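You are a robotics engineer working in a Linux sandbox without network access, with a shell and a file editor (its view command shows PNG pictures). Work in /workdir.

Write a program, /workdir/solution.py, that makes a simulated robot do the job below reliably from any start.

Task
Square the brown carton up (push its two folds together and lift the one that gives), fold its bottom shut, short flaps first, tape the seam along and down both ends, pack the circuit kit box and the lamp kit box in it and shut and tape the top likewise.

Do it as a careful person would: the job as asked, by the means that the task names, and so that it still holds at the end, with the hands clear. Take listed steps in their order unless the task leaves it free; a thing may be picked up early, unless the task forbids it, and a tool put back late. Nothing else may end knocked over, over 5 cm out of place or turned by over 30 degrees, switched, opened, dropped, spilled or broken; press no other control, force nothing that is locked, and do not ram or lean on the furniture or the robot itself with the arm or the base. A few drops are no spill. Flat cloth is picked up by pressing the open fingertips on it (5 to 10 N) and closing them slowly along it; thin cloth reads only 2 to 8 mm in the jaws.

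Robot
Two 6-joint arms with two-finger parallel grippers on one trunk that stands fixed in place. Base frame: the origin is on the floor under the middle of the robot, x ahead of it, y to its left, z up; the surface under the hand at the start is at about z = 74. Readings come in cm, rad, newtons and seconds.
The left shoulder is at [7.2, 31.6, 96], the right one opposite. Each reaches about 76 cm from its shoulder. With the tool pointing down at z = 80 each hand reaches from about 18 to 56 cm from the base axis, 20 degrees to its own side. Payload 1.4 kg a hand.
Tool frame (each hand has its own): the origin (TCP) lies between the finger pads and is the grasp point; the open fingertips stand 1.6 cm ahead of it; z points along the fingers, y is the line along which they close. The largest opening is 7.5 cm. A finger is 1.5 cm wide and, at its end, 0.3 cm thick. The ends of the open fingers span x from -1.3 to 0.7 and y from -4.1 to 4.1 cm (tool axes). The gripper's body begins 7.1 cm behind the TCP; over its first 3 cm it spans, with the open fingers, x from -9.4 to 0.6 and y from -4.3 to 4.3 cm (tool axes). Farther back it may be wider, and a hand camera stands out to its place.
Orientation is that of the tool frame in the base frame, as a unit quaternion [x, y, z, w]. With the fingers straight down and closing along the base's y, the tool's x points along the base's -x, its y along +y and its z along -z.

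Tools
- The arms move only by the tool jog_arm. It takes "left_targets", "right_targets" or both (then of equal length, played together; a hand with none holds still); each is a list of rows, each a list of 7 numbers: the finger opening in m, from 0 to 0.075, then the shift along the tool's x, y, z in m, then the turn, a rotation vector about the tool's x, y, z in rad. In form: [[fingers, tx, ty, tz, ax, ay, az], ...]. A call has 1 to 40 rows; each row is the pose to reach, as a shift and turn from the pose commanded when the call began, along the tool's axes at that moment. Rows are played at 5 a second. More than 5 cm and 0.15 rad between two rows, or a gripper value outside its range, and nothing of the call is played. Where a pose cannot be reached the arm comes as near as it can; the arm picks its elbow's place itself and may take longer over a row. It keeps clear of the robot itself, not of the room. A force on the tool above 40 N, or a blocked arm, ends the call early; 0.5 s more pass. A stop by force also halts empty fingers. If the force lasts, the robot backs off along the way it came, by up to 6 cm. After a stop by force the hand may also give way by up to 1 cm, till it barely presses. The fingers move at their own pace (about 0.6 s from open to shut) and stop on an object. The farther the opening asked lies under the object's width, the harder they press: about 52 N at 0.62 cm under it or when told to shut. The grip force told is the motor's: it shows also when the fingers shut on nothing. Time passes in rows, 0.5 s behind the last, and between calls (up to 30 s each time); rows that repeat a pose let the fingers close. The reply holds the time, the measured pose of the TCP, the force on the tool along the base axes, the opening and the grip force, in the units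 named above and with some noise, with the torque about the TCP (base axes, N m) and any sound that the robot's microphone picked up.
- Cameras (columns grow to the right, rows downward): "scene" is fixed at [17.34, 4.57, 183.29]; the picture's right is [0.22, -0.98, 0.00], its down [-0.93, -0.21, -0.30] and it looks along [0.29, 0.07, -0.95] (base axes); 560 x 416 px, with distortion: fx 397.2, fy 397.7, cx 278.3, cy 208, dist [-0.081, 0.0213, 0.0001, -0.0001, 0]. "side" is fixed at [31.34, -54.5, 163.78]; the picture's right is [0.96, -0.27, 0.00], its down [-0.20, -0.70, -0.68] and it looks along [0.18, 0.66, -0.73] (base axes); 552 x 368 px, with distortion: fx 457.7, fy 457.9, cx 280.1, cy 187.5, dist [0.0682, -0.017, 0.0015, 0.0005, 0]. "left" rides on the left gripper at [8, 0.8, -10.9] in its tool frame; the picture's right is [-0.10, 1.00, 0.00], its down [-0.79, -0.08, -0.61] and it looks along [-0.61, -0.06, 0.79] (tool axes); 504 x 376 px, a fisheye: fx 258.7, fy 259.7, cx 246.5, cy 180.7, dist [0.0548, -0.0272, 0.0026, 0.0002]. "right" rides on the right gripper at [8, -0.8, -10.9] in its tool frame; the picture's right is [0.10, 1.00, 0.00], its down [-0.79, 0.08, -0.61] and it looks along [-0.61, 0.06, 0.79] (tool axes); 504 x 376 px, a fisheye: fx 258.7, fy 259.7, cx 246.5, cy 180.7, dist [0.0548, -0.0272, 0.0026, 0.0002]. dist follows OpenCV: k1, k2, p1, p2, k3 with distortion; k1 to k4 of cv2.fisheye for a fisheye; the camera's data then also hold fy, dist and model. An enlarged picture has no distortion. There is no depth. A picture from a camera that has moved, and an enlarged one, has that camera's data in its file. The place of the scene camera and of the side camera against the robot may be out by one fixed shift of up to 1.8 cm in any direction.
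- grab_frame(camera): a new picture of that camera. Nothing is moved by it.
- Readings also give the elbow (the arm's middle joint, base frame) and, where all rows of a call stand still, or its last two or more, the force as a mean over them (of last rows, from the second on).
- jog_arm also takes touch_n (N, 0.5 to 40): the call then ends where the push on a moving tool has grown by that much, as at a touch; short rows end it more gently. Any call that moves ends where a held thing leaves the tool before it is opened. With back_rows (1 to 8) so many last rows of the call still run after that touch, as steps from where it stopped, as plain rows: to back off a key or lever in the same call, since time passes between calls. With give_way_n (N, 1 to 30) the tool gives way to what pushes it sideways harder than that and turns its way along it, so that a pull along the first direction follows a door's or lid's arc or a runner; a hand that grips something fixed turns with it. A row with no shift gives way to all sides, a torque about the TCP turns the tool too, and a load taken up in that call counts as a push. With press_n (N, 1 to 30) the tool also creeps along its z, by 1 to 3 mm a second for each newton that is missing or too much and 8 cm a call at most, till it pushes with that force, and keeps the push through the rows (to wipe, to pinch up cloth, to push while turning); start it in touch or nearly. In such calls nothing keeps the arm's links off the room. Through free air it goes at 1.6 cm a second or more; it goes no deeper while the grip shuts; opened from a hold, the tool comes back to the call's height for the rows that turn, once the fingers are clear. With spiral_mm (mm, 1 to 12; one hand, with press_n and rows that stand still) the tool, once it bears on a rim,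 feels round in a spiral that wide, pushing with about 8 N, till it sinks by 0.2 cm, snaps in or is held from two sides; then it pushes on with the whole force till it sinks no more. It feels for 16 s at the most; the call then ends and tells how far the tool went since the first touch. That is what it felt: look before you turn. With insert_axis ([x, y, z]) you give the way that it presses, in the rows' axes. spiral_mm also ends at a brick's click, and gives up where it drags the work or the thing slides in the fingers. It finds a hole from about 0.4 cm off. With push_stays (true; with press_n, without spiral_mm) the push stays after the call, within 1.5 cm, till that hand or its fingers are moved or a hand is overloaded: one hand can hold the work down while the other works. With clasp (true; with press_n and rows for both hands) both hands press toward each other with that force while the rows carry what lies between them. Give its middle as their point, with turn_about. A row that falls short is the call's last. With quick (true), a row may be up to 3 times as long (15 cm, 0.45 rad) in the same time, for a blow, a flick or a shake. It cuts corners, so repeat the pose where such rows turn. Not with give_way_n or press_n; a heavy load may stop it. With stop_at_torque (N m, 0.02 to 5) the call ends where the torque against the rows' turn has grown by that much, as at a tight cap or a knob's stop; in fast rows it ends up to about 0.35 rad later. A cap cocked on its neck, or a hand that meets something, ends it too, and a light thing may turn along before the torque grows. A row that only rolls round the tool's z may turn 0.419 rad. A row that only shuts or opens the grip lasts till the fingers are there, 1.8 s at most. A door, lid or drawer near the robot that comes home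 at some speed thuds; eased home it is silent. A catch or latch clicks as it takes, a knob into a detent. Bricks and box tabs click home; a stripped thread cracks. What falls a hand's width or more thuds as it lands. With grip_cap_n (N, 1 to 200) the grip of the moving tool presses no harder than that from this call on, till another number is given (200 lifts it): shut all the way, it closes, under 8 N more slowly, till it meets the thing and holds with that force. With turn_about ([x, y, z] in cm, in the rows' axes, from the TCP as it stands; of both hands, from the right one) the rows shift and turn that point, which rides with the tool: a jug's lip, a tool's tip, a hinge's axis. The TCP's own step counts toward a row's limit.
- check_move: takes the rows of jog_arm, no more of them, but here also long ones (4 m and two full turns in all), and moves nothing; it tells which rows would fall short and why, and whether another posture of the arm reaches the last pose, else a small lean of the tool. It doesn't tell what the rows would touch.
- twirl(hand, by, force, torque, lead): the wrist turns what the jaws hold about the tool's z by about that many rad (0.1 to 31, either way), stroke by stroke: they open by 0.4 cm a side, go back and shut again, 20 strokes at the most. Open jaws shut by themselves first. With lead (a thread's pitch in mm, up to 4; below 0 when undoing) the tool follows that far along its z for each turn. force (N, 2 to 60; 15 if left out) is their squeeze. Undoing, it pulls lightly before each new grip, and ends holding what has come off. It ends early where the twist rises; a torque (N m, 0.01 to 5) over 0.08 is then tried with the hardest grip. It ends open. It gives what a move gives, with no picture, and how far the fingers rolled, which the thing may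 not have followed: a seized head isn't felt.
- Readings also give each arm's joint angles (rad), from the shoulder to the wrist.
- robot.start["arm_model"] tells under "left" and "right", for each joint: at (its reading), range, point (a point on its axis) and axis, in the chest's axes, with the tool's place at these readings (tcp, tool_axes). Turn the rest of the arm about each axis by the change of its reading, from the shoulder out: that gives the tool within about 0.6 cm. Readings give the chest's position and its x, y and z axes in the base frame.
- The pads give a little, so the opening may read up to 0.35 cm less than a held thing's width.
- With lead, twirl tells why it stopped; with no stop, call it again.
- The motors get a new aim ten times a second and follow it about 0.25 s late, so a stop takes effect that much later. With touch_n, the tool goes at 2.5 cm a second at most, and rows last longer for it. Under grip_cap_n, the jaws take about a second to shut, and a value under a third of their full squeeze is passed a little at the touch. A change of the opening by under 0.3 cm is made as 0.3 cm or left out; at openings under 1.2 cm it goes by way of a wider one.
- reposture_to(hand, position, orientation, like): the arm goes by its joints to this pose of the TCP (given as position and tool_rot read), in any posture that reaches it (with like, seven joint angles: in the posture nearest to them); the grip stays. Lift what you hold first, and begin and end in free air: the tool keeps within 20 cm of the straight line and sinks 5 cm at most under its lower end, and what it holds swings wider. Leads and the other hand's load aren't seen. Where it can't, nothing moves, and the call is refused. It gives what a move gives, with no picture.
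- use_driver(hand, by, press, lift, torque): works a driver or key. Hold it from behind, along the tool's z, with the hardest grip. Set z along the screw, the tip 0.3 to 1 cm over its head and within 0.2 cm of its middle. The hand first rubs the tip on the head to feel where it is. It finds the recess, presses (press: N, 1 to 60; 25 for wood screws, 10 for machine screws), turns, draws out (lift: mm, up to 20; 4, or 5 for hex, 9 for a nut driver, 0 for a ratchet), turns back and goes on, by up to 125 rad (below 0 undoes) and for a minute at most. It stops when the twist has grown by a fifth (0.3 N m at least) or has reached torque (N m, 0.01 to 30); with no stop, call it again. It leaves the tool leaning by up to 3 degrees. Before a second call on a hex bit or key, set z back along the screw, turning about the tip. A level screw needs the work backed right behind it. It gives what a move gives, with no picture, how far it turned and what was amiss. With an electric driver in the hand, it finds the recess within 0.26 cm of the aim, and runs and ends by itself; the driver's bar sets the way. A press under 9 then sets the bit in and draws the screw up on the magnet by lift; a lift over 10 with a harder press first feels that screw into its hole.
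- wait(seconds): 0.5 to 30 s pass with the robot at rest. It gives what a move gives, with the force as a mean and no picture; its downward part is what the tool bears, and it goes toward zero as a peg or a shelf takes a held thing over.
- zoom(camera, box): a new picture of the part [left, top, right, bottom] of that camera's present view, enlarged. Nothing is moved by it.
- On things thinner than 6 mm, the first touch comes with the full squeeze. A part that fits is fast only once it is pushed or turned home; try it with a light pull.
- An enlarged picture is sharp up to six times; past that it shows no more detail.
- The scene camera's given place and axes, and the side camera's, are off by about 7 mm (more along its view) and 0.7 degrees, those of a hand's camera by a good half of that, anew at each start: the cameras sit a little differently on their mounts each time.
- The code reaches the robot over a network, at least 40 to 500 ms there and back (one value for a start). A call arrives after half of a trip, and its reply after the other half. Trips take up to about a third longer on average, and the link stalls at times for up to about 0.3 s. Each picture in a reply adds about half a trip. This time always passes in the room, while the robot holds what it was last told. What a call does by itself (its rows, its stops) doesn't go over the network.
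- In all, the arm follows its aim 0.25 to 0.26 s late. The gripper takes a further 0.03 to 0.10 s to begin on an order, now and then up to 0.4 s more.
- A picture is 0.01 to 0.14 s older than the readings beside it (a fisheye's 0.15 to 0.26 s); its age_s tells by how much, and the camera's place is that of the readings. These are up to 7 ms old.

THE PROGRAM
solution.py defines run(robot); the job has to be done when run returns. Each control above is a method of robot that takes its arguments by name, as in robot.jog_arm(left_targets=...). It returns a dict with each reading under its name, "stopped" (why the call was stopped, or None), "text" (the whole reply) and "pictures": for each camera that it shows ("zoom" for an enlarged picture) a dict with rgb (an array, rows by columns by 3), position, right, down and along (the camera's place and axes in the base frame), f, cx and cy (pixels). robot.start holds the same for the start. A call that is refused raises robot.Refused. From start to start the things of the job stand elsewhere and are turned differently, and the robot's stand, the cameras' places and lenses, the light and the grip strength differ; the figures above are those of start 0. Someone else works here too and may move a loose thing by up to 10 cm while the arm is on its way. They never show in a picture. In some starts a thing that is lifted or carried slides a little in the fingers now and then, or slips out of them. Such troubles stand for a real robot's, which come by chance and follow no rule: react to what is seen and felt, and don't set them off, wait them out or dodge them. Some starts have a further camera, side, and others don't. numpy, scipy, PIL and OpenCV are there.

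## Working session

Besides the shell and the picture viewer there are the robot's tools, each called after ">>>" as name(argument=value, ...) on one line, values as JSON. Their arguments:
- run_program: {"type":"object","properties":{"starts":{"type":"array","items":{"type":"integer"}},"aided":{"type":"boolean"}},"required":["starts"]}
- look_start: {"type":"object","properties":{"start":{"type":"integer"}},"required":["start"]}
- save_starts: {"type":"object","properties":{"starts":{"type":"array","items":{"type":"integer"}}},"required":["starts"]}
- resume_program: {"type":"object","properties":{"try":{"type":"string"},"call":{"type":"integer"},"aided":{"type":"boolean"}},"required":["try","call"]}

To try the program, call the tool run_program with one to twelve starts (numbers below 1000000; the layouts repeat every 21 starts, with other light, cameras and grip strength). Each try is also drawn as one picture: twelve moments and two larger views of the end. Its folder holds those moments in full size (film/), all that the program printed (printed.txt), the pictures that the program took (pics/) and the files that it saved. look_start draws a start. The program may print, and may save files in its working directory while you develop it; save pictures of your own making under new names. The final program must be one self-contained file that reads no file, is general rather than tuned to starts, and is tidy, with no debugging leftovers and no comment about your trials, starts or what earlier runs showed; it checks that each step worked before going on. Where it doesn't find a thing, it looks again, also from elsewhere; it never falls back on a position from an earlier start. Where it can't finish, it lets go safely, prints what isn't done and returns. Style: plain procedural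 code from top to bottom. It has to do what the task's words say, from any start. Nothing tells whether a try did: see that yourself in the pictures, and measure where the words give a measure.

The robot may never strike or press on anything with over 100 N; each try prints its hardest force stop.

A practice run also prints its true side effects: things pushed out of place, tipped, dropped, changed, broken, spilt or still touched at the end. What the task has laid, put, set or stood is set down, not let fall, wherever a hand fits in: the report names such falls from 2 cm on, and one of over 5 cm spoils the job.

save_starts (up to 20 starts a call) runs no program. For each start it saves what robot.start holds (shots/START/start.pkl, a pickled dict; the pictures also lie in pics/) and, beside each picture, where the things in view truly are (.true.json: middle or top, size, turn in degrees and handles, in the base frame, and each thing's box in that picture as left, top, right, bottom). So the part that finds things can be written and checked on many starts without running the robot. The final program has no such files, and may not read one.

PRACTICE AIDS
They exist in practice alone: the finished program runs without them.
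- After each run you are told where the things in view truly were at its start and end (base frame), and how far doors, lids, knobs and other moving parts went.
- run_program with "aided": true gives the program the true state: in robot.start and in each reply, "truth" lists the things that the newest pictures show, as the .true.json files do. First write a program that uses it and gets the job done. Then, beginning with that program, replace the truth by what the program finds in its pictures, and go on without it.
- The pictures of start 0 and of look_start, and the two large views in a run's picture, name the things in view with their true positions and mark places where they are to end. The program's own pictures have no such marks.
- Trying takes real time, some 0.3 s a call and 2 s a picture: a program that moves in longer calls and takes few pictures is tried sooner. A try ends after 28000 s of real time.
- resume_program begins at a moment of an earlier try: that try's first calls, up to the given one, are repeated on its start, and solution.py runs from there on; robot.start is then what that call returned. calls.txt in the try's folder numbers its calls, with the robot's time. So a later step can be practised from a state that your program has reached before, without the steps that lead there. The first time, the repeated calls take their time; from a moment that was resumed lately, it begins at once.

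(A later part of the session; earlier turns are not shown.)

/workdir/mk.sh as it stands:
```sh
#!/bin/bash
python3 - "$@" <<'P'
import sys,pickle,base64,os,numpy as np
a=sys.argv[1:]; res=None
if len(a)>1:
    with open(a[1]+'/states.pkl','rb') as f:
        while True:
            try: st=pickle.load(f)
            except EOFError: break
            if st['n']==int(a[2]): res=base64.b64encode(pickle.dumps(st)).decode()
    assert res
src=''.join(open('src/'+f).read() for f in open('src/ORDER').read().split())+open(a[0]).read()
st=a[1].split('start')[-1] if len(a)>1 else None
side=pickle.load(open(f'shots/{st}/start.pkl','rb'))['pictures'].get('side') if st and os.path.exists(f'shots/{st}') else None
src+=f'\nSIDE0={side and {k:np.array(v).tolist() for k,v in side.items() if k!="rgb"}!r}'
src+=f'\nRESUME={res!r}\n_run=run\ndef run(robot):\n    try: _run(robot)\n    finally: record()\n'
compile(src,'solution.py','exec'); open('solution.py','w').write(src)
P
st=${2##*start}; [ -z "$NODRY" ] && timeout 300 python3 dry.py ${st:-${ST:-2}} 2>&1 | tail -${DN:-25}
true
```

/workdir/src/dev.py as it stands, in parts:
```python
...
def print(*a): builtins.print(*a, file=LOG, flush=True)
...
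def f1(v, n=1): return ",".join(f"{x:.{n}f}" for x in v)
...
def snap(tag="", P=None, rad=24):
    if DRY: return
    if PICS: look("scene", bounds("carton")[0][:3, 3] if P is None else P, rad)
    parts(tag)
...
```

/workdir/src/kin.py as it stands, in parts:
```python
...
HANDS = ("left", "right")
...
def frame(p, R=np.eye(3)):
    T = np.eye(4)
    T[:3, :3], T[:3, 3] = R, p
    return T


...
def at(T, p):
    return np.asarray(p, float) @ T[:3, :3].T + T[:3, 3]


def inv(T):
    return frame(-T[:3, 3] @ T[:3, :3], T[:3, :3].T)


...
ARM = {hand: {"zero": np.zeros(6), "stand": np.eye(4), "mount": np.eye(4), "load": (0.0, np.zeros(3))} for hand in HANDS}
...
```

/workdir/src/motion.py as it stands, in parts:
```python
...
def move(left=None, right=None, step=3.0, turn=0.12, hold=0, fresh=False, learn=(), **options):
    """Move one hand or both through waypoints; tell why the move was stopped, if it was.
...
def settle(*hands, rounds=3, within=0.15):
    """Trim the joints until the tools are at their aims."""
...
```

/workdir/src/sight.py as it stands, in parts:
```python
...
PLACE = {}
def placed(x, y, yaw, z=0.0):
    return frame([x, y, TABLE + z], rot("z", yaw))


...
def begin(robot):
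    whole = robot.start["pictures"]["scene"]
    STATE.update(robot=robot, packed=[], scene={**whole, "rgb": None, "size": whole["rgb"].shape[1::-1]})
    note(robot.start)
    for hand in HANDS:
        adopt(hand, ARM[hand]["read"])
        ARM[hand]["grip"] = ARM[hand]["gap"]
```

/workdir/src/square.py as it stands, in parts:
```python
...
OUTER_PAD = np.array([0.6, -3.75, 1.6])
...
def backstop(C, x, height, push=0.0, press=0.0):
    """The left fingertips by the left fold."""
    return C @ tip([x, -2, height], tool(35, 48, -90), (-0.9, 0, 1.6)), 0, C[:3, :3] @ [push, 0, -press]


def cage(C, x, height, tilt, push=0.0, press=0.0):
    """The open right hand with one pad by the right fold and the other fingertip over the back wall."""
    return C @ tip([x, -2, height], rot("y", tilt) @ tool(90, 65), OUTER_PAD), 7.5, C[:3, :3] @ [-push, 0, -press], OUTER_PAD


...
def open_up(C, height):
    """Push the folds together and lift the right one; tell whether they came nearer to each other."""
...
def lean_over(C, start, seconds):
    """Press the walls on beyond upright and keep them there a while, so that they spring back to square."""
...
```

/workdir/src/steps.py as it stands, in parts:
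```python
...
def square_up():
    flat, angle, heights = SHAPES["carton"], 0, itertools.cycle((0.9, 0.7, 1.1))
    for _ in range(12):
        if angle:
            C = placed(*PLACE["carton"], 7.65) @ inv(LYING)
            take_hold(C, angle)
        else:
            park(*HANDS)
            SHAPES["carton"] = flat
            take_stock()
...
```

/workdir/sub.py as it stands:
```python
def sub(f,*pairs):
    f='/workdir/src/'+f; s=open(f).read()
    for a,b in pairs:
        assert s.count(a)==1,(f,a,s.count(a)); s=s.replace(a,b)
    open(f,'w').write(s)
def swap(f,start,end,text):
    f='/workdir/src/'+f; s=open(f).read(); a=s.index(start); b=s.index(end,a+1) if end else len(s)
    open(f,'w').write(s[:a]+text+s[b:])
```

```bash
cd /workdir && grep -E "====|square at|drag|shift|wall|STOP|\*\*|find|strayed|fold at|!!| (lift|squeeze) " runs/103_start42/log.txt | grep -v "^\[[0-9]*\]  c " | sed -n '1,/tape the bottom/p' | cut -c1-150 | head -70; cat src/square.py
```

```text
==== [0] find the things
==== [39] square the carton up
square at 45.0,1.8,-84.4 -> 48.0,2.0,-72.0 margin 12
drag ((-14, 9, 0), (14, -9, 0)) margin 12
69 squeeze L -18.15,-2.08,0.48 R 18.15,-1.47,0.96 d 36.31 F -24,-1,7 25,-3,1
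70 lift L -18.17,-2.09,0.45 R 18.00,-1.18,3.17 d 36.29 F -26,-5,12 25,2,-2
71 lift L -18.20,-2.09,0.43 R 16.97,-0.14,8.21 d 36.08 F -27,-4,13 28,4,2
square at 46.7,4.7,-73.1 -> 46.7,4.7,-73.1 margin 12
89 squeeze L -16.85,-3.18,1.05 R 12.89,-2.40,1.17 d 29.75 F 0,0,0 1,-2,-0
square at 45.1,10.2,-74.9 -> 48.0,4.0,-72.0 margin 12
drag ((-14, -3, 0), (14, 3, 0)) margin 12
118 squeeze L -16.73,-2.88,1.20 R 12.69,-2.31,1.60 d 29.44 F -1,-2,3 0,2,-1
square at 46.5,9.6,-75.9 -> 46.0,2.0,-72.0 margin 11
drag ((-14, 3, 0), (14, -3, 0)) margin 12
145 squeeze L -16.80,-2.89,1.15 R 12.96,-2.64,1.17 d 29.76 F 0,2,-3 -0,-2,-0
square at 44.1,7.5,-76.9 -> 48.0,4.0,-72.0 margin 12
drag ((-14, 9, 0), (14, -9, 0)) margin 12
176 squeeze L -18.12,-2.06,0.45 R 18.13,-1.21,0.85 d 36.26 F -25,-2,13 25,4,0
177 lift L -18.09,-2.06,0.51 R 17.97,-1.02,3.23 d 36.18 F -25,-3,7 26,3,-2
178 lift L -18.18,-2.09,0.44 R 16.90,0.04,8.35 d 36.03 F -25,-1,16 29,3,3
square at 46.6,8.4,-71.8 -> 48.0,4.0,-72.0 margin 12
drag ((-14, -3, 0), (14, 3, 0)) margin 12
209 squeeze L -18.11,-2.00,0.39 R 18.23,-1.68,1.21 d 36.35 F -25,-3,8 25,7,-2
210 lift L -18.06,-2.01,0.41 R 18.07,-1.17,3.65 d 36.28 F -29,-1,7 26,2,-2
211 lift L -18.06,-2.03,0.40 R 17.07,-0.22,8.55 d 36.11 F -28,-2,7 28,3,3
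square at 47.3,5.6,-73.0 -> 47.3,5.6,-73.0 margin 10
shift lamp kit box left 55.3,38.7,-149.4 -> 54.0,39.0,-169.4 margin 18 h 2.5 p 70 skew 0
243 squeeze L -16.83,-3.04,1.02 R 12.69,-2.47,1.25 d 29.52 F -1,-3,1 -0,-2,-0
square at 46.1,11.4,-76.7 -> 46.0,6.0,-72.0 margin 11
drag ((-14, -3, 0), (14, 3, 0)) margin 12
270 squeeze L -17.07,-3.02,0.83 R 12.96,-2.13,1.13 d 30.04 F 0,3,-4 -1,1,-2
square at 43.8,11.4,-74.2 -> 48.0,4.0,-72.0 margin 12
drag ((-14, 3, 0), (14, -3, 0)) margin 12
301 squeeze L -18.11,-2.01,0.44 R 18.15,-1.51,1.26 d 36.27 F -27,-2,9 25,4,1
302 lift L -18.13,-2.03,0.46 R 17.82,-1.12,3.58 d 36.09 F -27,0,9 25,7,0
303 lift L -18.06,-2.08,0.46 R 15.55,-0.32,9.02 d 34.72 F -22,0,8 20,-5,11
[312] end c 45.0,10.3,81.8 y-73 t0 wall 92 92 b(lrfb) 0 0 1 0 t(lrfb) 0 0 0 0
==== [314] stand it bottom up
fold at 43.0,8.0,-95.0 margin 11.8
==== [323] fold the bottom shut
==== [364] tape the bottom


# ---------------------------------------------------------------- squaring up

OUTER_PAD = np.array([0.6, -3.75, 1.6])
SIGN = {"left": -1, "right": 1}


def on_sheet(C, hand, spot, height, press=0.0):
    """Shut fingertips on a spot of the flat carton, the hand on its side so that they do not slip."""
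    point = at(C, [*spot[:2], height])
    heading = np.degrees(np.arctan2(*(point - BASE[hand])[1::-1]))
    return tip(point, tool(heading + spot[2], 48, 90 * SIGN[hand])), 0, -press * UP


def backstop(C, x, height, push=0.0, press=0.0):
    """The left fingertips by the left fold."""
    return C @ tip([x, -2, height], tool(35, 48, -90), (-0.9, 0, 1.6)), 0, C[:3, :3] @ [push, 0, -press]


def cage(C, x, height, tilt, push=0.0, press=0.0):
    """The open right hand with one pad by the right fold and the other fingertip over the back wall."""
    return C @ tip([x, -2, height], rot("y", tilt) @ tool(90, 65), OUTER_PAD), 7.5, C[:3, :3] @ [-push, 0, -press], OUTER_PAD


def opened(C, angle, push=0.0, press=0.0):
    a = np.radians(angle)
    return cage(C, 3.2 + 15 * np.cos(a) + 0.3 * np.sin(a), 15 * np.sin(a) - 0.8, 15, push, press)


def backstop_poses(C):
    return [backstop(C, x, h)[0] for x, h in ((-18, 0.4), (-21, 1.5), (-26, 9))]


def in_the_way(box, place):
    """By how much a box is too near the flat carton's way to a place, or the left hand and the leaning wall there."""
    now, C = placed(*PLACE["carton"]), placed(*place)
    free = min(clear("left", T, 0, [box]) for T in backstop_poses(C))
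    if sum(apart(now, C)) > 0.01:
        free = min([free] + [distance(rim(blend(now, C, s) @ frame(3 * UP), 18.4, 12.7), [box]) for s in (0.25, 0.5, 0.75, 1)])
    return max(0, 1.5 - min(free, distance(rim(C @ frame([-21, 0, 3]), 4, 12.7), [box])))


def squaring_place():
    """Where the flat carton is best squared up: where it lies, unless a place nearby is much better."""
    now = PLACE["carton"]
    near = [name for name in KITS if min(np.linalg.norm(PLACE[name][:2] - BASE[hand][:2]) for hand in HANDS) < 69]
    fixed = obstacles("carton", *near)

    def score(place, least):
        C = placed(*place)
        fits = min(5 * room(rim(C @ frame([0, 3.5, 0]), 18.4, 9.2)) + 5, 5 * room(at(C, [[-19.5, -2, 0]])) - 7,
                   5 * distance(rim(C @ frame([-3, 0, 3]), 21.4, 12.7), fixed) + 3)
        if fits > least:
            fits = min(fits, ease("left", backstop_poses(C), 0, fixed, least))
        if fits > least:
            fits = min(fits, ease("right", [cage(C, 20, 1, 10)[0], opened(C, 90)[0], opened(C, 135)[0]], 7.5, fixed, least))
        for out in (0, 6):
            if fits > least:
                fits = min(fits, out + ease("right", [frame(-out * C[:3, 1]) @ C @ LYING @ FIRST_PINCH], 4, fixed, least - out))
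        return fits - 1.5 * sum(in_the_way(bounds(name), place) > 0.5 for name in near if fits > least)

    options = [(3 + np.hypot(x - now[0], y - now[1]) / 8 + abs(yaw - now[2]) / 30, (x, y, yaw))
               for x in range(42, 59, 2) for y in range(-26, 12, 2) for yaw in range(-135, -65, 7)]
    place, fits = choose([(0, tuple(now))] + options, score)
    print("square at", f1(now), "->", f1(place), "margin", round(fits)) #D
    return np.array(place, float)


def make_room(place):
    """Set aside the kit boxes that are in the way of the carton and of the left hand."""
    for _ in range(6):
        names = [name for name in KITS if in_the_way(bounds(name), place) > 0.7]
        if not names:
            return
        name = max(names, key=lambda name: np.linalg.norm(PLACE[name][:2] - place[:2]))
        if not shift_kit(name, lambda name, spot: 8 * in_the_way(bounds(name, spot), place) + in_work_area(spot)):
            break
    raise Stuck("the kit boxes could not be set aside")


def drag(place):
    """Slide the flat carton to a place under the fingertips, unless something has been moved meanwhile; tell whether it was done."""
    A, B, others = placed(*PLACE["carton"]), placed(*place), obstacles("carton")
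    way, easy = [blend(A, B, s) for s in (0, 0.5, 1)], {}
    for hand in HANDS:
        for spot in itertools.product((-14, -8, 0, 8, 14), (-9, -3, 3, 9), (0, -20, 20)):
            easy[hand, spot] = ease(hand, [on_sheet(T, hand, spot, 0.8)[0] for T in way], 0, others, 0)

    def score(spots, least):
        worst = min(easy[key] for key in zip(HANDS, spots))
        for T in way:
            if worst > least:
                worst = min(worst, 5 * hand_gap(*(on_sheet(T, *key, 0.8)[0] for key in zip(HANDS, spots))) - 18)
        return worst

    pairs = itertools.product(*([spot for h, spot in easy if h == hand] for hand in HANDS))
    spots, worst = choose([(60 / np.hypot(a[0] - b[0], a[1] - b[1]) + abs(a[2] + 1j * b[2]) / 20 + np.hypot(a[0] + b[0], a[1] + b[1]) / 20, (a, b))
                           for a, b in pairs if b[0] - a[0] > 7], score)
    print("drag", spots, "margin", round(worst)) #D

    def both(T, *how):
        return {hand: on_sheet(T, hand, spot, *how) for hand, spot in zip(HANDS, spots)}

    travel(**{hand: point[:2] for hand, point in both(A, 5).items()})
    if not unmoved():
        return False
    move(**both(A, 1.5), step=1, hold=1)
    move(**both(A, 0.8, 10), step=0.5, hold=2, learn=HANDS)
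    for s in np.linspace(0, 1, 3 + int(np.dot(apart(A, B), [1, 15]) / 5))[1:]:
        move(**both(blend(A, B, s), 0.8, 10), step=1, hold=1, learn=HANDS)
    settle(*HANDS, rounds=2)
    move(**both(B, 6), step=1, fresh=True)
    PLACE["carton"] = place
    park(*HANDS)
    return True


def open_up(C, height):
    """Push the folds together and lift the right one; tell whether they came nearer to each other."""
    def span():
        return np.linalg.norm(at(ARM["left"]["pose"], [-0.9, 0, 1.6]) - at(ARM["right"]["pose"], OUTER_PAD))

    def tell(tag): print(S["n"], tag, 'L', f1(at(inv(C)@ARM['left']['pose'],[-.9,0,1.6]),2), 'R', f1(at(inv(C)@ARM['right']['pose'],OUTER_PAD),2), 'd', round(span(),2), 'F', f1(ARM['left']['force']@C[:3,:3],0), f1(ARM['right']['force']@C[:3,:3],0)) #D
    move(left=backstop(C, -19.5, 0.7), right=cage(C, 19.5, 1.2, 10), step=1, hold=1)
    move(left=backstop(C, -19.1, 0.35), right=cage(C, 18.8, height, 10), step=0.5, hold=1, learn=HANDS)
    settle(*HANDS, within=0.08)
    tell("near") #D
    move(left=[backstop(C, -19, 0.2, 0, 7), backstop(C, -18.4, 0.2, 8, 7)], right=[cage(C, 18.8, height, 10), cage(C, 18.4, height, 10, 6)], step=0.3, hold=2)
    tell("touch") #D
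    low, push = max(0.2, at(inv(C) @ ARM["left"]["pose"], [-0.9, 0, 1.6])[2] + 0.1), 13
    while push < 25 and (span() > 33 or DRY) and np.linalg.norm(ARM["left"]["force"]) < 32:
        push += 4
        move(left=backstop(C, -18.4, low, push, 7), right=cage(C, 18.4, height, 10, push), step=0.4, hold=2)
    tell("squeeze"); snap() #D
    flat = span()
    for x, up, press in ((18.1, 3.5, 2), (16.4, 8, 4)):
        if span() > 32 or DRY:
            move(left=backstop(C, -18.4, low, push, 6), right=cage(C, x, up, 10, push, press), step=0.4, hold=2)
            tell("lift"); snap() #D
    if 32 < span() < flat - 0.7 or DRY:
        return True
    if span() > 32:
        move(left=backstop(C, -18.4, low, 17, 6), right=cage(C, 18.4, 1.5, 10, 17), step=0.5, hold=1)
    move(left=[backstop(C, -19, 2.5), backstop(C, -21, 6)], right=[cage(C, 19.5, 3, 10), cage(C, 20, 7, 10)], step=1, fresh=True)
    return False


def lean_over(C, start, seconds):
    """Press the walls on beyond upright and keep them there a while, so that they spring back to square."""
    def tell(tag): print(S["n"], tag, 'L', f1(at(inv(C)@ARM['left']['pose'],[-.9,0,1.6]),2), 'R', f1(at(inv(C)@ARM['right']['pose'],OUTER_PAD),2), 'F', f1(ARM['left']['force']@C[:3,:3],0), f1(ARM['right']['force']@C[:3,:3],0)) #D
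    for angle, push in ((45, 13), (62, 8), (78, 5)):
        if angle > start + 8:
            move(left=backstop(C, -18.4, 0.35, push), right=[opened(C, a, push, 3) for a in (angle - 8, angle)], step=0.8, hold=1)
            tell(angle); snap() #D
    move(left=backstop(C, -18.4, 0.35, 4), right=opened(C, 88, 4, 23), step=0.6, hold=1)
    tell(88); snap() #D
    away = backstop(C, -26, 9)[0]
    move(left=[backstop(C, -21, 1.5), away] + swing("left", away, aside("left", raised("left", away, 9), 25), 3), fresh=True)
    tell("left"); snap() #D
    for angle, rows in ((112, 2), (135, int(5 * seconds))):
        move(right=[opened(C, a, 4, 14 if a > 105 else 20) for a in (angle - 11, angle)], step=0.8, hold=rows)
        tell(angle); snap() #D
    move(right=[frame(0.04 * (135 - a) * UP) @ opened(C, a)[0] for a in (125, 110, 95, 85)], step=0.6, fresh=True)
    move(right=shifted("right", 5 * UP + 3 * C[:3, 0]))
    snap("end") #D


def take_hold(C, angle):
    """Bring both hands to the half-opened carton."""
    travel(left=backstop(C, -21, 3)[:2], right=(frame(4 * UP + 2 * C[:3, 0]) @ opened(C, angle)[0], 7.5))
    move(left=backstop(C, -19.5, 0.7), right=frame(UP + C[:3, 0]) @ opened(C, angle)[0], step=1, hold=1, learn=HANDS)
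    move(left=backstop(C, -18.6, 0.35), right=opened(C, angle), step=0.5, hold=1, learn=HANDS)


def tube(angle):
    """The opened carton lying on its front wall, with its end walls at an angle to it."""
    lean = 15.2 * np.array([np.cos(np.radians(angle)), 0, np.sin(np.radians(angle))])
    corners = np.array([[-11.1, 0, 0.1], [11.1, 0, 0.1], [11.1, 0, 0.1] + lean, [-11.1, 0, 0.1] + lean])
    depth = np.array([0, 12.6, 0])
    return {"card": np.array([[p - depth, q - depth, q + depth, p + depth] for p, q in zip(corners, np.roll(corners, 1, axis=0))])}


def wall_angle():
    """Look at the carton that lies on its front wall, and tell how far it is open; 0 if it lies flat."""
    if DRY: S["opens"] = S.get("opens", 0) + 1; PLACE["carton"], SHAPES["carton"] = PLACE["carton"], tube(88); return [60, 88][S["opens"] > 1 or not os.environ.get("TWICE")] #D
    for slid in (0, -6, -12, -18, 6):
        C = placed(*PLACE["carton"], 7) @ frame([slid, 0, 0])
        picture = look("scene", C[:3, 3], 30)
        fits = [fit([picture], lambda v: moved(tube(v[3]), v[:3]), [*place_of(C), angle], [3, 3, 10, 15]) for angle in (90, 65, 40, 20)]
        values, doubt, share = max(fits, key=lambda f: f[2] * (f[1][:2].max() < 1.2))
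        print("tube", f1(values), f1(doubt, 2), round(share, 2)) #D
        if share > 0.6 and values[3] > 12:
            PLACE["carton"], SHAPES["carton"] = values[:3], tube(values[3])
            return values[3]
    return 0


LYING = frame([-7.45, 0, 7.65])
FLAP_PINCH = frame([4, -9.5, 7.65], tool(135, 0, -90))
FIRST_PINCH = frame([4, -9.5, 7.65], rot("x", -20) @ tool(135, 0, -90))
UPENDED = frame(12.55 * UP, rot("x", -90))


def stand_up():
    """Take the lying carton by its uppermost bottom flap and stand it bottom up."""
    take_stock()
    STATE["top"] = 17.8
    place, _ = folding_place(lambda place, least: ease("right", [placed(*place) @ UPENDED @ FLAP_PINCH @ frame([0, 0, back]) for back in (0, -5)], 3, [], least))
    C = placed(*PLACE["carton"], 7.65)
    P = C @ FIRST_PINCH
    back = frame(0.8 * UP - 6 * C[:3, 1]) @ P
    travel(right=(back, 4))
    move(right=P, step=1.5, hold=1, learn=HANDS)
    show("at flap", "r") #D
    move(right=[(frame(2 * UP) @ P, 1.5), (frame(6 * UP) @ P, 0)], step=0.8, hold=2)
    show("pinch", "r"); snap() #D
    expect(0.12 < ARM["right"]["gap"] < 0.8 or DRY, "the flap was not caught")
    A, B = ARM["right"]["aim"] @ inv(FLAP_PINCH), placed(*place) @ UPENDED
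    move(right=[frame((4 * np.sin(np.pi * s) ** 0.5 + 1.5 * s) * UP) @ blend(A, B, s) @ FLAP_PINCH for s in np.linspace(0.05, 0.999, 12)], hold=1, fresh=True)
    settle("right", rounds=2)
    show("turned", "r"); snap() #D
    move(right=B @ FLAP_PINCH, step=0.5, hold=1)
    move(right=(B @ FLAP_PINCH, 3), hold=2)
    move(right=B @ FLAP_PINCH @ frame([0, 0, -9]))
    PLACE["carton"] = np.array(place, float)
    set_carton(17.8, 0, 0, 0)
```

```bash
cd /workdir && cat squeezes.py; for r in 093 096 097 098 103; do python3 squeezes.py $r; done 2>&1 | cut -c1-200
```

```text
import glob,re,sys
for d in sorted([x for a in sys.argv[1:] for x in glob.glob(f'runs/{a}_start*')],key=lambda d:(d[5:8],int(d.split('start')[1]))):
    L=open(d+'/log.txt').read().split('\n'); out=''
    for i,l in enumerate(L):
        m=re.match(r'(\d+) (near|touch|squeeze|lift) L (\S+) R (\S+) d (\S+) F (\S+) (\S+)',l)
        if m:
            a,b=[list(map(float,m.group(k).split(','))) for k in (3,4)]
            w=re.search(r'wall (\S+)',L[i+1]); w=w.group(1) if w and m.group(2) in('squeeze','lift') else ''
            if m.group(2)=='near': out=f"{d[5:].replace('_start','_'):7s}{m.group(1):>4s} "; k=0
            k+=1
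            if k in (2,3,4): out+=f"| {a[0]:.1f},{a[2]:.2f} {b[0]:.1f},{b[2]:.2f} w{w} "
            if k==5: print(out,'w'+w)
093_1    80 | -18.2,0.38 19.1,0.77 w | -17.8,0.63 18.3,0.76 w2 | -17.8,0.64 18.2,3.37 w2  w2
093_1   101 | -18.6,0.04 18.8,0.68 w | -18.2,0.26 18.0,0.84 w3 | -18.2,0.28 17.7,3.55 w14  w36
093_3    81 | -18.4,0.35 18.9,1.10 w | -17.9,0.49 18.4,1.16 w3 | -17.9,0.49 18.1,3.44 w12  w34
093_4    67 | -18.0,-0.11 18.9,0.99 w | -17.4,-0.01 18.3,1.13 w2 | -17.4,-0.01 18.0,3.50 w11  w32
093_5    78 | -18.6,-0.11 18.6,0.92 w | -18.0,-0.01 18.0,1.13 w2 | -18.0,-0.02 17.7,3.46 w11  w32
093_8    83 | -18.4,0.39 19.3,0.90 w | -18.1,0.47 18.6,0.97 w- | -18.1,0.52 18.4,3.12 w-  w-
093_10   68 | -18.3,0.31 19.1,0.96 w | -17.9,0.48 18.4,0.93 w2 | -17.9,0.47 18.0,3.59 w13  w34
093_12   78 | -18.4,-0.02 18.8,0.95 w | -17.9,0.02 18.3,1.02 w2 | -17.8,0.08 18.1,3.33 w11  w33
093_13   67 | -18.3,0.28 19.0,0.96 w | -17.8,0.39 18.5,0.96 w- | -17.8,0.41 18.2,3.48 w-  w-
093_15   68 | -18.4,0.25 19.1,0.86 w | -17.8,0.35 18.5,0.85 w2 | -17.8,0.35 18.4,3.06 w2  w31
093_17   68 | -18.3,0.09 19.0,0.97 w | -17.7,0.19 18.4,1.16 w3 | -17.7,0.22 18.1,3.41 w11  w32
093_19   78 | -18.6,0.03 18.9,0.93 w | -18.2,0.13 18.2,0.94 w- | -18.1,0.17 17.8,3.73 w-  w-
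093_20   92 | -18.6,-0.17 18.7,0.71 w | -18.1,-0.08 18.1,0.90 w2 | -18.1,-0.09 17.7,3.57 w13  w34
096_8    83 | -18.6,0.24 19.1,0.95 w | -18.2,0.31 18.5,0.97 w- | -18.3,0.31 18.3,3.24 w-  w-
096_9   116 | -18.4,0.20 18.8,0.97 w | -17.8,0.36 18.3,1.03 w2 | -17.8,0.33 18.0,3.52 w12  w33
096_14   80 | -18.3,0.41 18.7,0.82 w | -17.9,0.78 18.0,0.88 w- | -17.9,0.81 17.8,3.34 w-  w-
096_14  102 | -19.4,-0.01 18.2,0.47 w | -19.3,0.03 18.1,0.73 w- | -19.3,0.02 18.1,2.72 w-  w-
096_14  174 | -18.4,0.33 18.7,0.79 w | -17.9,0.69 17.9,0.80 w- | -17.9,0.68 17.7,3.21 w-  w-
096_16   82 | -18.0,0.44 19.1,0.79 w | -17.6,0.82 18.4,0.57 w2 | -17.6,0.87 18.1,3.23 w12  w33
096_17   68 | -18.5,0.12 18.8,0.89 w | -17.7,0.18 18.3,0.96 w2 | -17.7,0.25 18.0,3.38 w11  w31
096_18   66 | -18.6,-0.01 18.9,0.90 w | -17.9,-0.06 18.6,0.98 w2 | -17.8,-0.02 18.4,3.23 w10  w30
097_14   81 | -18.3,0.18 18.5,0.76 w | -17.6,0.27 18.0,0.92 w- | -17.6,0.29 17.8,3.32 w-  w-
097_14  103 | -18.3,0.26 18.5,0.70 w | -17.5,0.44 17.9,0.75 w- | -17.5,0.48 17.8,3.33 w-  w-
097_14  125 | -18.4,-0.28 18.6,0.95 w | -17.6,-0.14 18.1,1.17 w- | -17.5,-0.13 17.7,3.70 w-  w-
097_16   78 | -18.1,-0.10 19.0,0.91 w | -17.4,-0.01 18.3,0.99 w2 | -17.4,0.01 18.0,3.56 w12  w34
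097_17   68 | -18.4,0.13 18.8,0.92 w | -17.7,0.17 18.4,1.08 w2 | -17.7,0.20 18.1,3.55 w12  w32
097_18   64 | -18.3,0.34 19.1,0.89 w | -17.7,0.33 18.7,1.11 w2 | -17.7,0.35 18.6,3.44 w2  w2
097_18   99 | -18.5,0.23 19.0,0.74 w | -17.9,0.26 18.6,0.78 w2 | -17.8,0.28 18.6,3.34 w2  w2
097_18  134 | -18.3,0.15 19.2,1.20 w | -17.7,0.14 18.9,1.35 w3 | -17.6,0.21 18.6,3.51 w11  w30
098_21  137 | -18.8,-0.27 18.5,0.92 w | -18.5,-0.15 17.8,0.93 w2 | -18.4,-0.15 17.5,3.64 w13  w35
098_23   64 | -18.3,0.36 18.9,0.87 w | -17.6,0.42 18.5,0.97 w2 | -17.6,0.39 18.3,3.20 w10  w31
098_29   82 | -18.7,0.01 18.9,1.17 w | -18.3,0.11 18.2,1.17 w- | -18.3,0.13 17.9,3.53 w-  w-
098_32   91 | -18.7,0.03 18.5,1.04 w | -18.3,0.12 17.7,1.54 w4 | -18.3,0.14 17.4,3.78 w13  w35
098_35   79 | -18.4,-0.15 18.6,0.83 w | -17.5,0.06 18.1,0.96 w- | -17.4,0.08 17.7,3.71 w-  w-
098_37   79 | -18.1,0.22 18.6,0.88 w | -17.4,0.30 18.2,0.89 w- | -17.3,0.34 18.0,3.23 w-  w-
103_42   65 | -18.4,0.24 18.9,0.85 w | -18.1,0.48 18.1,0.96 w2 | -18.2,0.45 18.0,3.17 w2  w2
103_42  172 | -18.4,0.29 18.9,0.69 w | -18.1,0.45 18.1,0.85 w2 | -18.1,0.51 18.0,3.23 w2  w2
103_42  205 | -18.4,0.23 19.0,1.12 w | -18.1,0.39 18.2,1.21 w2 | -18.1,0.41 18.1,3.65 w2  w2
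103_42  297 | -18.5,0.26 18.9,1.26 w | -18.1,0.44 18.1,1.26 w2 | -18.1,0.46 17.8,3.58 w11  w36
103_43   80 | -18.5,0.14 18.9,1.20 w | -18.1,0.40 18.1,1.15 w- | -18.0,0.45 17.7,3.73 w-  w-
103_44   64 | -18.2,0.07 19.0,0.99 w | -17.5,0.09 18.6,1.08 w2 | -17.5,0.12 18.3,3.38 w11  w31
103_45   82 | -18.4,-0.01 18.9,0.93 w | -18.1,0.10 18.3,1.03 w2 | -18.0,0.15 18.0,3.25 w11  w32
103_46   67 | -18.2,-0.04 19.0,0.82 w | -17.4,0.03 18.5,0.90 w2 | -17.4,0.03 18.2,3.47 w12  w32
103_47   79 | -18.3,0.00 18.9,1.00 w | -17.6,0.09 18.4,1.16 w- | -17.7,0.09 18.0,3.70 w-  w-
103_48   76 | -18.3,0.18 19.2,0.86 w | -18.0,0.40 18.4,0.89 w2 | -18.0,0.40 18.1,3.48 w12  w34
103_49   89 | -18.3,0.12 18.9,0.89 w | -17.8,0.23 18.2,1.00 w- | -17.8,0.26 17.9,3.41 w-  w-
103_50   83 | -18.4,0.43 19.3,0.80 w | -18.4,0.43 19.3,0.80 w- | -18.4,0.41 18.8,2.99 w-  w-
103_51   79 | -18.6,0.09 18.7,0.89 w | -18.0,0.19 18.2,1.00 w- | -18.0,0.20 17.9,3.50 w-  w-
```

```bash
cd /workdir && sed -n '/square the carton/,/stand it/p' runs/103_start42/log.txt | grep -E "near|touch|squeeze|lift|^\[[0-9]+\]  c " | cut -c1-110 | head -50; grep calibrated runs/103_start42/log.txt; ls runs/103_start42/pics | head -60 | tr '\n' ' '
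```

```text
65 near L -19.03,-1.94,0.42 R 18.92,-1.90,0.90 d 37.96 F -1,2,-2 -1,-6,2
66 touch L -18.44,-2.00,0.24 R 18.90,-1.91,0.85 d 37.35 F -16,-4,15 10,-0,2
69 squeeze L -18.15,-2.08,0.48 R 18.15,-1.47,0.96 d 36.31 F -24,-1,7 25,-3,1
[69]  c 47.8,1.2,74.7 y-70 t0 wall 2 2 b(lrfb) 0 -0 0 0 t(lrfb) 0 0 0 0
70 lift L -18.17,-2.09,0.45 R 18.00,-1.18,3.17 d 36.29 F -26,-5,12 25,2,-2
[70]  c 47.9,1.3,75.8 y-70 t4 wall 2 2 b(lrfb) 0 -0 0 0 t(lrfb) 0 0 0 0
71 lift L -18.20,-2.09,0.43 R 16.97,-0.14,8.21 d 36.08 F -27,-4,13 28,4,2
[71]  c 48.3,2.0,78.3 y-68 t12 wall 2 2 b(lrfb) 0 -0 0 0 t(lrfb) 0 0 -0 0
87 near L -18.97,-1.90,0.45 R 18.88,-1.84,0.72 d 37.85 F -3,1,3 1,-4,-1
88 touch L -18.35,-1.91,0.34 R 18.96,-1.63,0.90 d 37.31 F -15,-4,15 10,-3,0
89 squeeze L -16.85,-3.18,1.05 R 12.89,-2.40,1.17 d 29.75 F 0,0,0 1,-2,-0
[89]  c 44.8,9.9,74.7 y-75 t0 wall 2 2 b(lrfb) 0 -0 0 0 t(lrfb) 0 0 0 0
116 near L -19.00,-1.95,0.42 R 18.90,-1.67,1.16 d 37.91 F -1,1,2 1,-4,-2
117 touch L -18.37,-1.92,0.32 R 18.92,-1.55,1.28 d 37.31 F -14,-5,15 10,1,-2
118 squeeze L -16.73,-2.88,1.20 R 12.69,-2.31,1.60 d 29.44 F -1,-2,3 0,2,-1
[118]  c 46.2,9.3,74.7 y-76 t0 wall 2 2 b(lrfb) 0 -0 0 0 t(lrfb) 0 0 0 0
143 near L -19.12,-1.81,0.43 R 18.92,-1.98,0.85 d 38.05 F -1,-2,1 1,-3,-0
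144 touch L -18.35,-1.86,0.32 R 19.02,-1.93,0.92 d 37.38 F -14,-1,13 10,2,-0
145 squeeze L -16.80,-2.89,1.15 R 12.96,-2.64,1.17 d 29.76 F 0,2,-3 -0,-2,-0
[145]  c 43.9,7.2,74.7 y-77 t0 wall 2 2 b(lrfb) 0 0 0 0 t(lrfb) 0 0 0 0
172 near L -19.02,-1.85,0.43 R 18.88,-1.95,0.68 d 37.9 F -2,0,-1 3,2,2
173 touch L -18.40,-1.93,0.29 R 18.94,-1.93,0.69 d 37.34 F -15,-0,12 10,-3,2
176 squeeze L -18.12,-2.06,0.45 R 18.13,-1.21,0.85 d 36.26 F -25,-2,13 25,4,0
[176]  c 48.1,3.3,74.7 y-70 t0 wall 2 2 b(lrfb) 0 -0 0 0 t(lrfb) 0 0 0 0
177 lift L -18.09,-2.06,0.51 R 17.97,-1.02,3.23 d 36.18 F -25,-3,7 26,3,-2
[177]  c 48.2,3.4,75.8 y-70 t4 wall 2 2 b(lrfb) 0 -0 0 0 t(lrfb) 0 0 0 0
178 lift L -18.18,-2.09,0.44 R 16.90,0.04,8.35 d 36.03 F -25,-1,16 29,3,3
[178]  c 48.5,4.2,78.5 y-68 t12 wall 2 2 b(lrfb) 0 -0 0 0 t(lrfb) 0 0 0 0
205 near L -19.05,-1.83,0.38 R 18.96,-2.06,0.99 d 38.01 F -1,-2,2 2,5,-2
206 touch L -18.38,-1.88,0.23 R 19.02,-1.86,1.12 d 37.41 F -15,-3,16 10,1,-2
209 squeeze L -18.11,-2.00,0.39 R 18.23,-1.68,1.21 d 36.35 F -25,-3,8 25,7,-2
[209]  c 47.8,3.1,74.8 y-73 t0 wall 2 2 b(lrfb) 0 0 0 0 t(lrfb) 0 0 0 0
210 lift L -18.06,-2.01,0.41 R 18.07,-1.17,3.65 d 36.28 F -29,-1,7 26,2,-2
[210]  c 48.0,3.3,76.0 y-72 t4 wall 2 2 b(lrfb) 0 0 0 0 t(lrfb) 0 0 0 0
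211 lift L -18.06,-2.03,0.40 R 17.07,-0.22,8.55 d 36.11 F -28,-2,7 28,3,3
[211]  c 48.3,3.9,78.5 y-71 t12 wall 2 2 b(lrfb) 0 0 0 0 t(lrfb) 0 0 0 0
241 near L -19.01,-1.90,0.49 R 18.88,-1.83,0.89 d 37.9 F -2,0,-2 1,-4,-0
242 touch L -18.42,-1.94,0.32 R 18.91,-1.92,0.80 d 37.34 F -16,-2,18 10,2,1
243 squeeze L -16.83,-3.04,1.02 R 12.69,-2.47,1.25 d 29.52 F -1,-3,1 -0,-2,-0
[243]  c 45.9,11.1,74.7 y-77 t0 wall 2 2 b(lrfb) 0 -0 0 0 t(lrfb) 0 0 0 0
268 near L -18.95,-1.87,0.45 R 18.81,-2.03,0.61 d 37.76 F -1,-2,1 1,4,-3
269 touch L -18.05,-2.02,0.42 R 18.48,-1.74,0.73 d 36.53 F -5,1,8 7,-2,-2
270 squeeze L -17.07,-3.02,0.83 R 12.96,-2.13,1.13 d 30.04 F 0,3,-4 -1,1,-2
[270]  c 43.5,11.0,74.7 y-74 t0 wall 2 2 b(lrfb) 0 -0 0 0 t(lrfb) 0 0 0 0
297 near L -19.02,-1.78,0.46 R 18.89,-1.69,1.24 d 37.92 F -0,2,-4 1,-7,1
298 touch L -18.46,-1.92,0.26 R 18.90,-1.69,1.26 d 37.37 F -14,-1,15 10,-1,-0
301 squeeze L -18.11,-2.01,0.44 R 18.15,-1.51,1.26 d 36.27 F -27,-2,9 25,4,1
[301]  c 47.9,3.0,74.7 y-72 t0 wall 2 2 b(lrfb) 0 0 0 0 t(lrfb) 0 0 0 0
302 lift L -18.13,-2.03,0.46 R 17.82,-1.12,3.58 d 36.09 F -27,0,9 25,7,0
[302]  c 48.0,3.2,75.8 y-71 t0 wall 11 11 b(lrfb) 0 0 0 0 t(lrfb) 0 0 0 0
[39] calibrated -0.7,0.2,-1.1,0.9,1.7,2.0 -0.7,-0.9,0.7,0.9,1.0,-3.5 45.0,1.6,-84.8 64.3,25.6,-11.5 55.4,38.7,-148.6 69.0,-28.6,20.7
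000_left.json 000_left.png 000_right.json 000_right.png 000_scene.json 000_scene.png 000_side.json 000_side.png 002_zoom.json 002_zoom.png 003_zoom.json 003_zoom.png 004_zoom.json 004_zoom.png 005_zoom.json 005_zoom.png 007_zoom.json 007_zoom.png 008_zoom.json 008_zoom.png 009_zoom.json 009_zoom.png 010_zoom.json 010_zoom.png 011_zoom.json 011_zoom.png 012_zoom.json 012_zoom.png 015_left.json 015_left.png 016_right.json 016_right.png 018_left.json 018_left.png 019_right.json 019_right.png 022_left.json 022_left.png 023_right.json 023_right.png 026_left.json 026_left.png 027_right.json 027_right.png 029_left.json 029_left.png 030_right.json 030_right.png 034_left.json 034_left.png 035_right.json 035_right.png 038_left.json 038_left.png 039_right.json 039_right.png 042_left.json 042_left.png 043_right.json 043_right.png 
```

```bash
cd /workdir && python3 - <<'E'
from sub import *
swap('square.py','def open_up(','def lean_over(','''def open_up(C, height):
    """Push the right fold toward the left one, which the left fingertips stop on the table, and lift it; tell whether
    the folds came nearer to each other."""
    def span():
        return np.linalg.norm(at(ARM["left"]["pose"], [-0.9, 0, 1.6]) - at(ARM["right"]["pose"], OUTER_PAD))

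    def tell(tag): print(S["n"], tag, 'L', f1(at(inv(C)@ARM['left']['pose'],[-.9,0,1.6]),2), 'R', f1(at(inv(C)@ARM['right']['pose'],OUTER_PAD),2), 'd', round(span(),2), 'F', f1(ARM['left']['force']@C[:3,:3],0), f1(ARM['right']['force']@C[:3,:3],0)) #D
    move(left=backstop(C, -18.8, 0.7), right=cage(C, 20.2, 1.2, 10), step=1, hold=1)
    move(left=backstop(C, -18.4, 0.35), right=cage(C, 19.5, height, 10), step=0.5, hold=1, learn=HANDS)
    settle(*HANDS, within=0.08)
    tell("near") #D
    move(left=backstop(C, -18.4, 0.1, 0, 8), right=cage(C, 18.2, height, 10, 3), step=0.3, hold=2)
    tell("touch") #D
    low, push = at(inv(C) @ ARM["left"]["pose"], [-0.9, 0, 1.6])[2], 7
    while push < 27 and (span() > 33 or DRY) and max(np.linalg.norm(arm["force"]) for arm in ARM.values()) < 32:
        push += 5
        move(left=backstop(C, -18.4, low, push - 7, 8), right=cage(C, 17.9, height, 10, push), step=0.4, hold=2)
        tell("sq") #D
    tell("squeeze"); snap() #D
    flat = span()
    for x, up, press in ((17.7, 3.5, 2), (16, 8, 4)):
        if span() > 32 or DRY:
            move(left=backstop(C, -18.4, low, push - 7, 8), right=cage(C, x, up, 10, push, press), step=0.4, hold=2)
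            tell("lift"); snap() #D
    if 32 < span() < flat - 0.7 or DRY:
        return True
    if span() > 32:
        move(left=backstop(C, -18.4, low, 12, 8), right=cage(C, 17.9, 1.5, 10, 17), step=0.5, hold=1)
    move(left=[backstop(C, -19, 2.5), backstop(C, -21, 6)], right=[cage(C, 19.5, 3, 10), cage(C, 20, 7, 10)], step=1, fresh=True)
    return False


''')
sub('steps.py',('''            C = placed(*PLACE["carton"])
            if not open_up(C, next(heights)):''','''            C = placed(*PLACE["carton"]) @ frame([-0.7, 0, 0])
            if not open_up(C, next(heights)):'''),('(0.9, 0.7, 1.1)','(1.0, 1.2, 0.8)'))
E
cat > e104.py <<'E'

def run(robot):
    begin(robot)
    C = placed(*PLACE["carton"]) @ frame([-0.7, 0, 0])
    ok = open_up(C, 1.0)
    print(ok)
    if ok: lean_over(C, 0, 4)
    builtins.print(open("log.txt").read()[-3000:])
E
sed -n '55,66p;80,87p' runs/103_start42/calls.txt | tr '\n' ';'; echo; sed -n '54,64p' runs/097_start18/calls.txt | tr '\n' ';'; echo;  sed -n '70,81p' runs/096_start14/calls.txt | tr '\n' ';'
```

```text
55 87.8 s jog_arm;56 92.8 s jog_arm;57 93.2 s zoom;58 98.1 s jog_arm;59 98.4 s zoom;60 98.9 s zoom;61 100.7 s jog_arm;62 102.2 s jog_arm;63 103.4 s jog_arm;64 104.6 s jog_arm;65 105.8 s jog_arm;66 109.0 s jog_arm;80 139.3 s jog_arm;81 139.6 s zoom;82 140.0 s zoom;83 141.7 s jog_arm;84 143.3 s jog_arm;85 144.4 s jog_arm;86 145.6 s jog_arm;87 146.8 s jog_arm;
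54 82.8 s jog_arm;55 87.3 s jog_arm;56 87.4 s zoom;57 92.3 s jog_arm;58 92.4 s zoom;59 92.6 s zoom;60 94.1 s jog_arm;61 95.4 s jog_arm;62 96.4 s jog_arm;63 97.4 s jog_arm;64 98.3 s jog_arm;
70 113.3 s jog_arm;71 118.8 s jog_arm;72 118.9 s zoom;73 123.6 s jog_arm;74 123.7 s zoom;75 124.0 s zoom;76 125.5 s jog_arm;77 126.7 s jog_arm;78 127.7 s jog_arm;79 128.8 s jog_arm;80 129.8 s jog_arm;81 132.8 s jog_arm;
```

```bash
cd /workdir && NODRY=1 ./mk.sh e104.py runs/103_start42 82
```

```text
(no output)
```

>>> resume_program(try="103_start42", call=82, aided=true)

```text
start 42: the program ran to its end; ended at 188 s after 21 calls; force stops 0; side effects: none; picture: runs/104_start42/film.png
truly, at the start (base frame, cm): brown carton middle [44.5, 9.4, 74.2], turned -85.0 degrees; circuit kit box middle [64.4, 25.8, 77.2], turned -12.0 degrees; brown carton inside top [40.0, 9.0, 81.8], turned -85.0 degrees; lamp kit box middle [55.4, 38.9, 77.2], turned -149.0 degrees; brown carton back bottom flap middle [37.0, -6.3, 75.1], turned to 0.0 degrees (shut 90.0, open 0.0); brown carton right bottom flap middle [37.8, -9.8, 74.4], turned to -0.0 degrees (shut 90.0, open 0.0); brown carton front bottom flap middle [35.6, 8.6, 74.2], turned to 0.0 degrees (shut 90.0, open 0.0); brown carton back wall middle [45.9, -5.5, 75.1], turned to 178.0 degrees (shut 90.0, open 0.0); brown carton left bottom flap middle [35.7, 12.1, 74.8], turned to 0.0 degrees (shut 90.0, open 0.0); brown carton right wall middle [46.2, -9.0, 74.4], turned to 2.0 degrees (shut 90.0, open 0.0); brown carton left wall middle [44.1, 12.9, 74.8], turned to 2.0 degrees (shut 90.0, open 0.0); brown carton back top flap middle [54.7, -4.6, 75.1], turned to 0.0 degrees (shut 90.0, open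 0.0); brown carton right top flap middle [54.7, -8.2, 74.4], turned to -0.0 degrees (shut 90.0, open 0.0); brown carton front top flap middle [53.3, 10.3, 74.2], turned to 0.0 degrees (shut 90.0, open 0.0); brown carton left top flap middle [52.6, 13.7, 74.8], turned to 0.0 degrees (shut 90.0, open 0.0); red tape gun middle [54.0, -28.0, 76.9], turned 21.0 degrees
truly, at the end (base frame, cm): brown carton middle [44.4, 11.9, 74.2], turned -75.0 degrees; circuit kit box middle [64.4, 25.8, 77.2], turned -12.0 degrees; brown carton inside top [40.1, 10.7, 81.8], turned -75.0 degrees; lamp kit box middle [55.4, 38.9, 77.2], turned -149.0 degrees; brown carton back wall middle [44.3, 12.2, 89.5], turned to 88.7 degrees (shut 90.0, open 0.0); brown carton right wall middle [47.4, 1.2, 81.9], turned to 91.3 degrees (shut 90.0, open 0.0); brown carton back bottom flap middle [35.8, 9.8, 89.5], turned to 0.4 degrees (shut 90.0, open 0.0); brown carton back top flap middle [52.9, 14.6, 89.5], turned to 0.0 degrees (shut 90.0, open 0.0); brown carton right bottom flap middle [39.2, -1.0, 81.9], turned to -0.0 degrees (shut 90.0, open 0.0); brown carton right top flap middle [55.5, 3.5, 81.9], turned to 0.0 degrees (shut 90.0, open 0.0); brown carton left wall middle [41.4, 22.8, 81.9], turned to 91.3 degrees (shut 90.0, open 0.0); brown carton left bottom flap middle [33.2, 20.6, 81.9], turned to 0.0 degrees (shut 90.0, open 0.0); brown carton left top flap middle [49.6, 25.1, 81.9], turned to 0.2 degrees (shut 90.0, open 0.0); brown carton front bottom flap middle [35.9, 9.5, 74.2], turned to 0.6 degrees (shut 90.0, open 0.0); brown carton front top flap middle [53.0, 14.2, 74.2], turned to 0.1 degrees (shut 90.0, open 0.0); red tape gun middle [54.0, -28.0, 76.9], turned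 21.0 degrees
truly, parts that move: brown carton back bottom flap turns from 90 (shut) to 0 (open) degrees: 0 at the start, 0 to 0.6 on the way, 0.4 at the end; brown carton right bottom flap turns from 90 (shut) to 0 (open) degrees: -0 at the start, -0.1 to -0 on the way, -0 at the end; brown carton front bottom flap turns from 90 (shut) to 0 (open) degrees: 0 at the start, 0 to 0.6 on the way, 0.6 at the end; brown carton back wall turns from 90 (shut) to 0 (open) degrees: 178 at the start, 45 to 178 on the way, 88.7 at the end; brown carton left bottom flap turns from 90 (shut) to 0 (open) degrees: 0 at the start, 0 to 0 on the way, 0 at the end; brown carton right wall turns from 90 (shut) to 0 (open) degrees: 2 at the start, 2 to 135.1 on the way, 91.3 at the end; brown carton left wall turns from 90 (shut) to 0 (open) degrees: 2 at the start, 2 to 135.1 on the way, 91.3 at the end; brown carton back top flap turns from 90 (shut) to 0 (open) degrees: 0 at the start, 0 to 0 on the way, 0 at the end
87 near L -18.37,-1.93,0.42 R 19.60,-1.80,1.09 d 37.97 F -1,1,5 1,-6,0
88 touch L -18.50,-1.96,0.18 R 19.22,-1.74,1.23 d 37.74 F -5,-3,16 9,-5,1
89 sq L -18.37,-2.01,0.24 R 18.81,-1.69,1.27 d 37.19 F -10,-5,14 17,-5,1
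90 sq L -18.32,-2.06,0.29 R 18.55,-1.47,1.35 d 36.89 F -15,-1,13 20,-1,2
91 sq L -18.22,-2.09,0.35 R 18.31,-1.47,1.36 d 36.55 F -20,-2,12 27,-3,1
92 sq L -18.14,-2.15,0.36 R 18.19,-1.38,1.38 d 36.36 F -25,-5,12 29,-2,1
92 squeeze L -18.14,-2.15,0.36 R 18.19,-1.38,1.38 d 36.36 F -25,-5,12 29,-2,1
[92]  c 46.9,4.4,74.8 y-73 t1 wall 2 2 b(lrfb) 0 -0 0 0 t(lrfb) 0 0 0 0
93 lift L -18.16,-2.13,0.37 R 17.94,-1.25,3.61 d 36.26 F -25,-6,14 25,0,1
[93]  c 46.9,4.6,75.9 y-73 t0 wall 12 12 b(lrfb) 0 -0 0 0 t(lrfb) 0 0 0 0
94 lift L -18.21,-2.11,0.36 R 15.75,-0.86,8.72 d 35.0 F -25,-3,16 24,-0,10
[94]  c 46.8,5.8,78.6 y-72 t0 wall 34 34 b(lrfb) 0 -0 0 0 t(lrfb) 0 0 0 0
True
95 45 L -18.28,-2.02,0.47 R 14.88,-0.80,10.37 F -18,1,4 16,1,8
[95]  c 46.7,6.4,79.4 y-72 t0 wall 42 42 b(lrfb) 0 -0 0 0 t(lrfb) 0 0 0 0
96 62 L -18.47,-1.98,0.38 R 11.05,-0.73,13.46 F -15,-3,9 11,-3,13
[96]  c 46.1,8.4,81.0 y-71 t0 wall 62 62 b(lrfb) 0 -0 0 0 t(lrfb) 0 0 0 0
97 78 L -18.66,-1.87,0.25 R 5.29,-0.83,15.18 F -9,-1,1 5,-4,12
[97]  c 45.1,11.2,81.8 y-71 t0 wall 87 87 b(lrfb) 0 -0 0 0 t(lrfb) 0 0 0 0
98 88 L -18.52,-2.12,0.14 R 1.23,-1.22,14.45 F -6,-3,-0 0,-2,17
[98]  c 44.2,13.3,81.6 y-70 t0 wall 106 106 b(lrfb) 0 -0 0 0 t(lrfb) 0 0 0 0
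99 left L -39.67,-0.67,17.83 R 0.97,-1.24,14.35 F 1,1,-2 -2,1,16
[99]  c 44.1,13.4,81.5 y-70 t0 wall 108 108 b(lrfb) 0 -0 0 0 t(lrfb) 0 0 0 0
100 112 L -39.61,-0.82,17.87 R -2.89,-4.18,11.80 F -0,1,-3 5,-6,0
[100]  c 41.7,13.1,79.9 y-73 t0 wall 132 132 b(lrfb) 0 -0 1 0 t(lrfb) 0 0 0 0
101 135 L -39.63,-0.79,17.93 R -6.54,-3.08,10.37 F -1,1,-1 8,-5,27
[101]  c 41.7,16.4,79.7 y-73 t0 wall 135 135 b(lrfb) 0 -0 1 0 t(lrfb) 0 0 0 0
[103] end c 43.9,11.7,81.8 y-75 t0 wall 91 91 b(lrfb) 0 -0 1 0 t(lrfb) 0 0 0 0
```

```bash
cd /workdir && for s in 42 44 45 46 48; do grep -A1 -E "^[0-9]+ (45|62|78|88|left|112|135) L" runs/103_start$s/log.txt | grep -oE "^[0-9]+ (45|62|78|88|left|112|135)| R [-0-9.,]+|wall [0-9-]+" | tr '\n' ' ' | sed -E 's/[0-9]+ (45|62|78|88|left|112|135) /| \1:/g' | cut -c1-260; echo; done; NODRY=1 ./mk.sh e104.py runs/097_start18 59
```

```text
| 45: R 14.76,-0.30,10.48 wall 42 | 62: R 10.76,-0.44,13.57 wall 63 | 78: R 5.26,-0.62,15.20 wall 87 | 88: R 1.12,-1.19,14.44 wall 106 | left: R 0.86,-1.20,14.36 wall 107 | 112: R -3.21,-3.97,11.75 wall 133 | 135: R -6.75,-2.93,10.40 wall 135 

| 45: R 15.32,-2.11,10.02 wall 40 | 62: R 12.10,-2.09,12.72 wall 57 | 78: R 5.51,-1.88,14.98 wall 86 | 88: R 1.12,-2.05,14.39 wall 106 | left: R 0.81,-2.08,14.31 wall 107 | 112: R -3.62,-2.83,12.60 wall 125 | 135: R -5.99,-2.73,10.42 wall 135 

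| 45: R 14.92,-2.08,9.89 wall 41 | 62: R 10.81,-1.90,13.11 wall 62 | 78: R 6.00,-2.10,14.70 wall 83 | 88: R 1.42,-2.47,14.31 wall 104 | left: R 1.24,-2.45,14.28 wall 104 | 112: R -3.80,-3.16,12.57 wall 124 | 135: R -6.51,-3.36,10.29 wall 135 | 88: R 3.10,-3.01

| 45: R 15.29,-1.88,9.73 wall 40 | 62: R 11.90,-1.91,12.65 wall 57 | 78: R 7.04,-2.14,14.60 wall 79 | 88: R 0.93,-2.38,14.33 wall | 78:left  R 0.64,-2.38,14.26 wall 107 | 112: R -3.87,-2.79,12.64 wall 124 | 135: R -6.39,-2.74,10.37 wall 135 

| 45: R 14.84,-0.59,10.13 wall 42 | 62: R 10.71,-0.41,13.25 wall 63 | 78: R 5.57,-0.90,14.80 wall 86 | 88: R 1.22,-1.48,14.13 wall 107 | left: R 0.64,-2.03,13.96 wall | 88:112  R -3.96,-3.25,12.07 wall 128 | 135: R -6.12,-3.12,9.90 wall 135 
```

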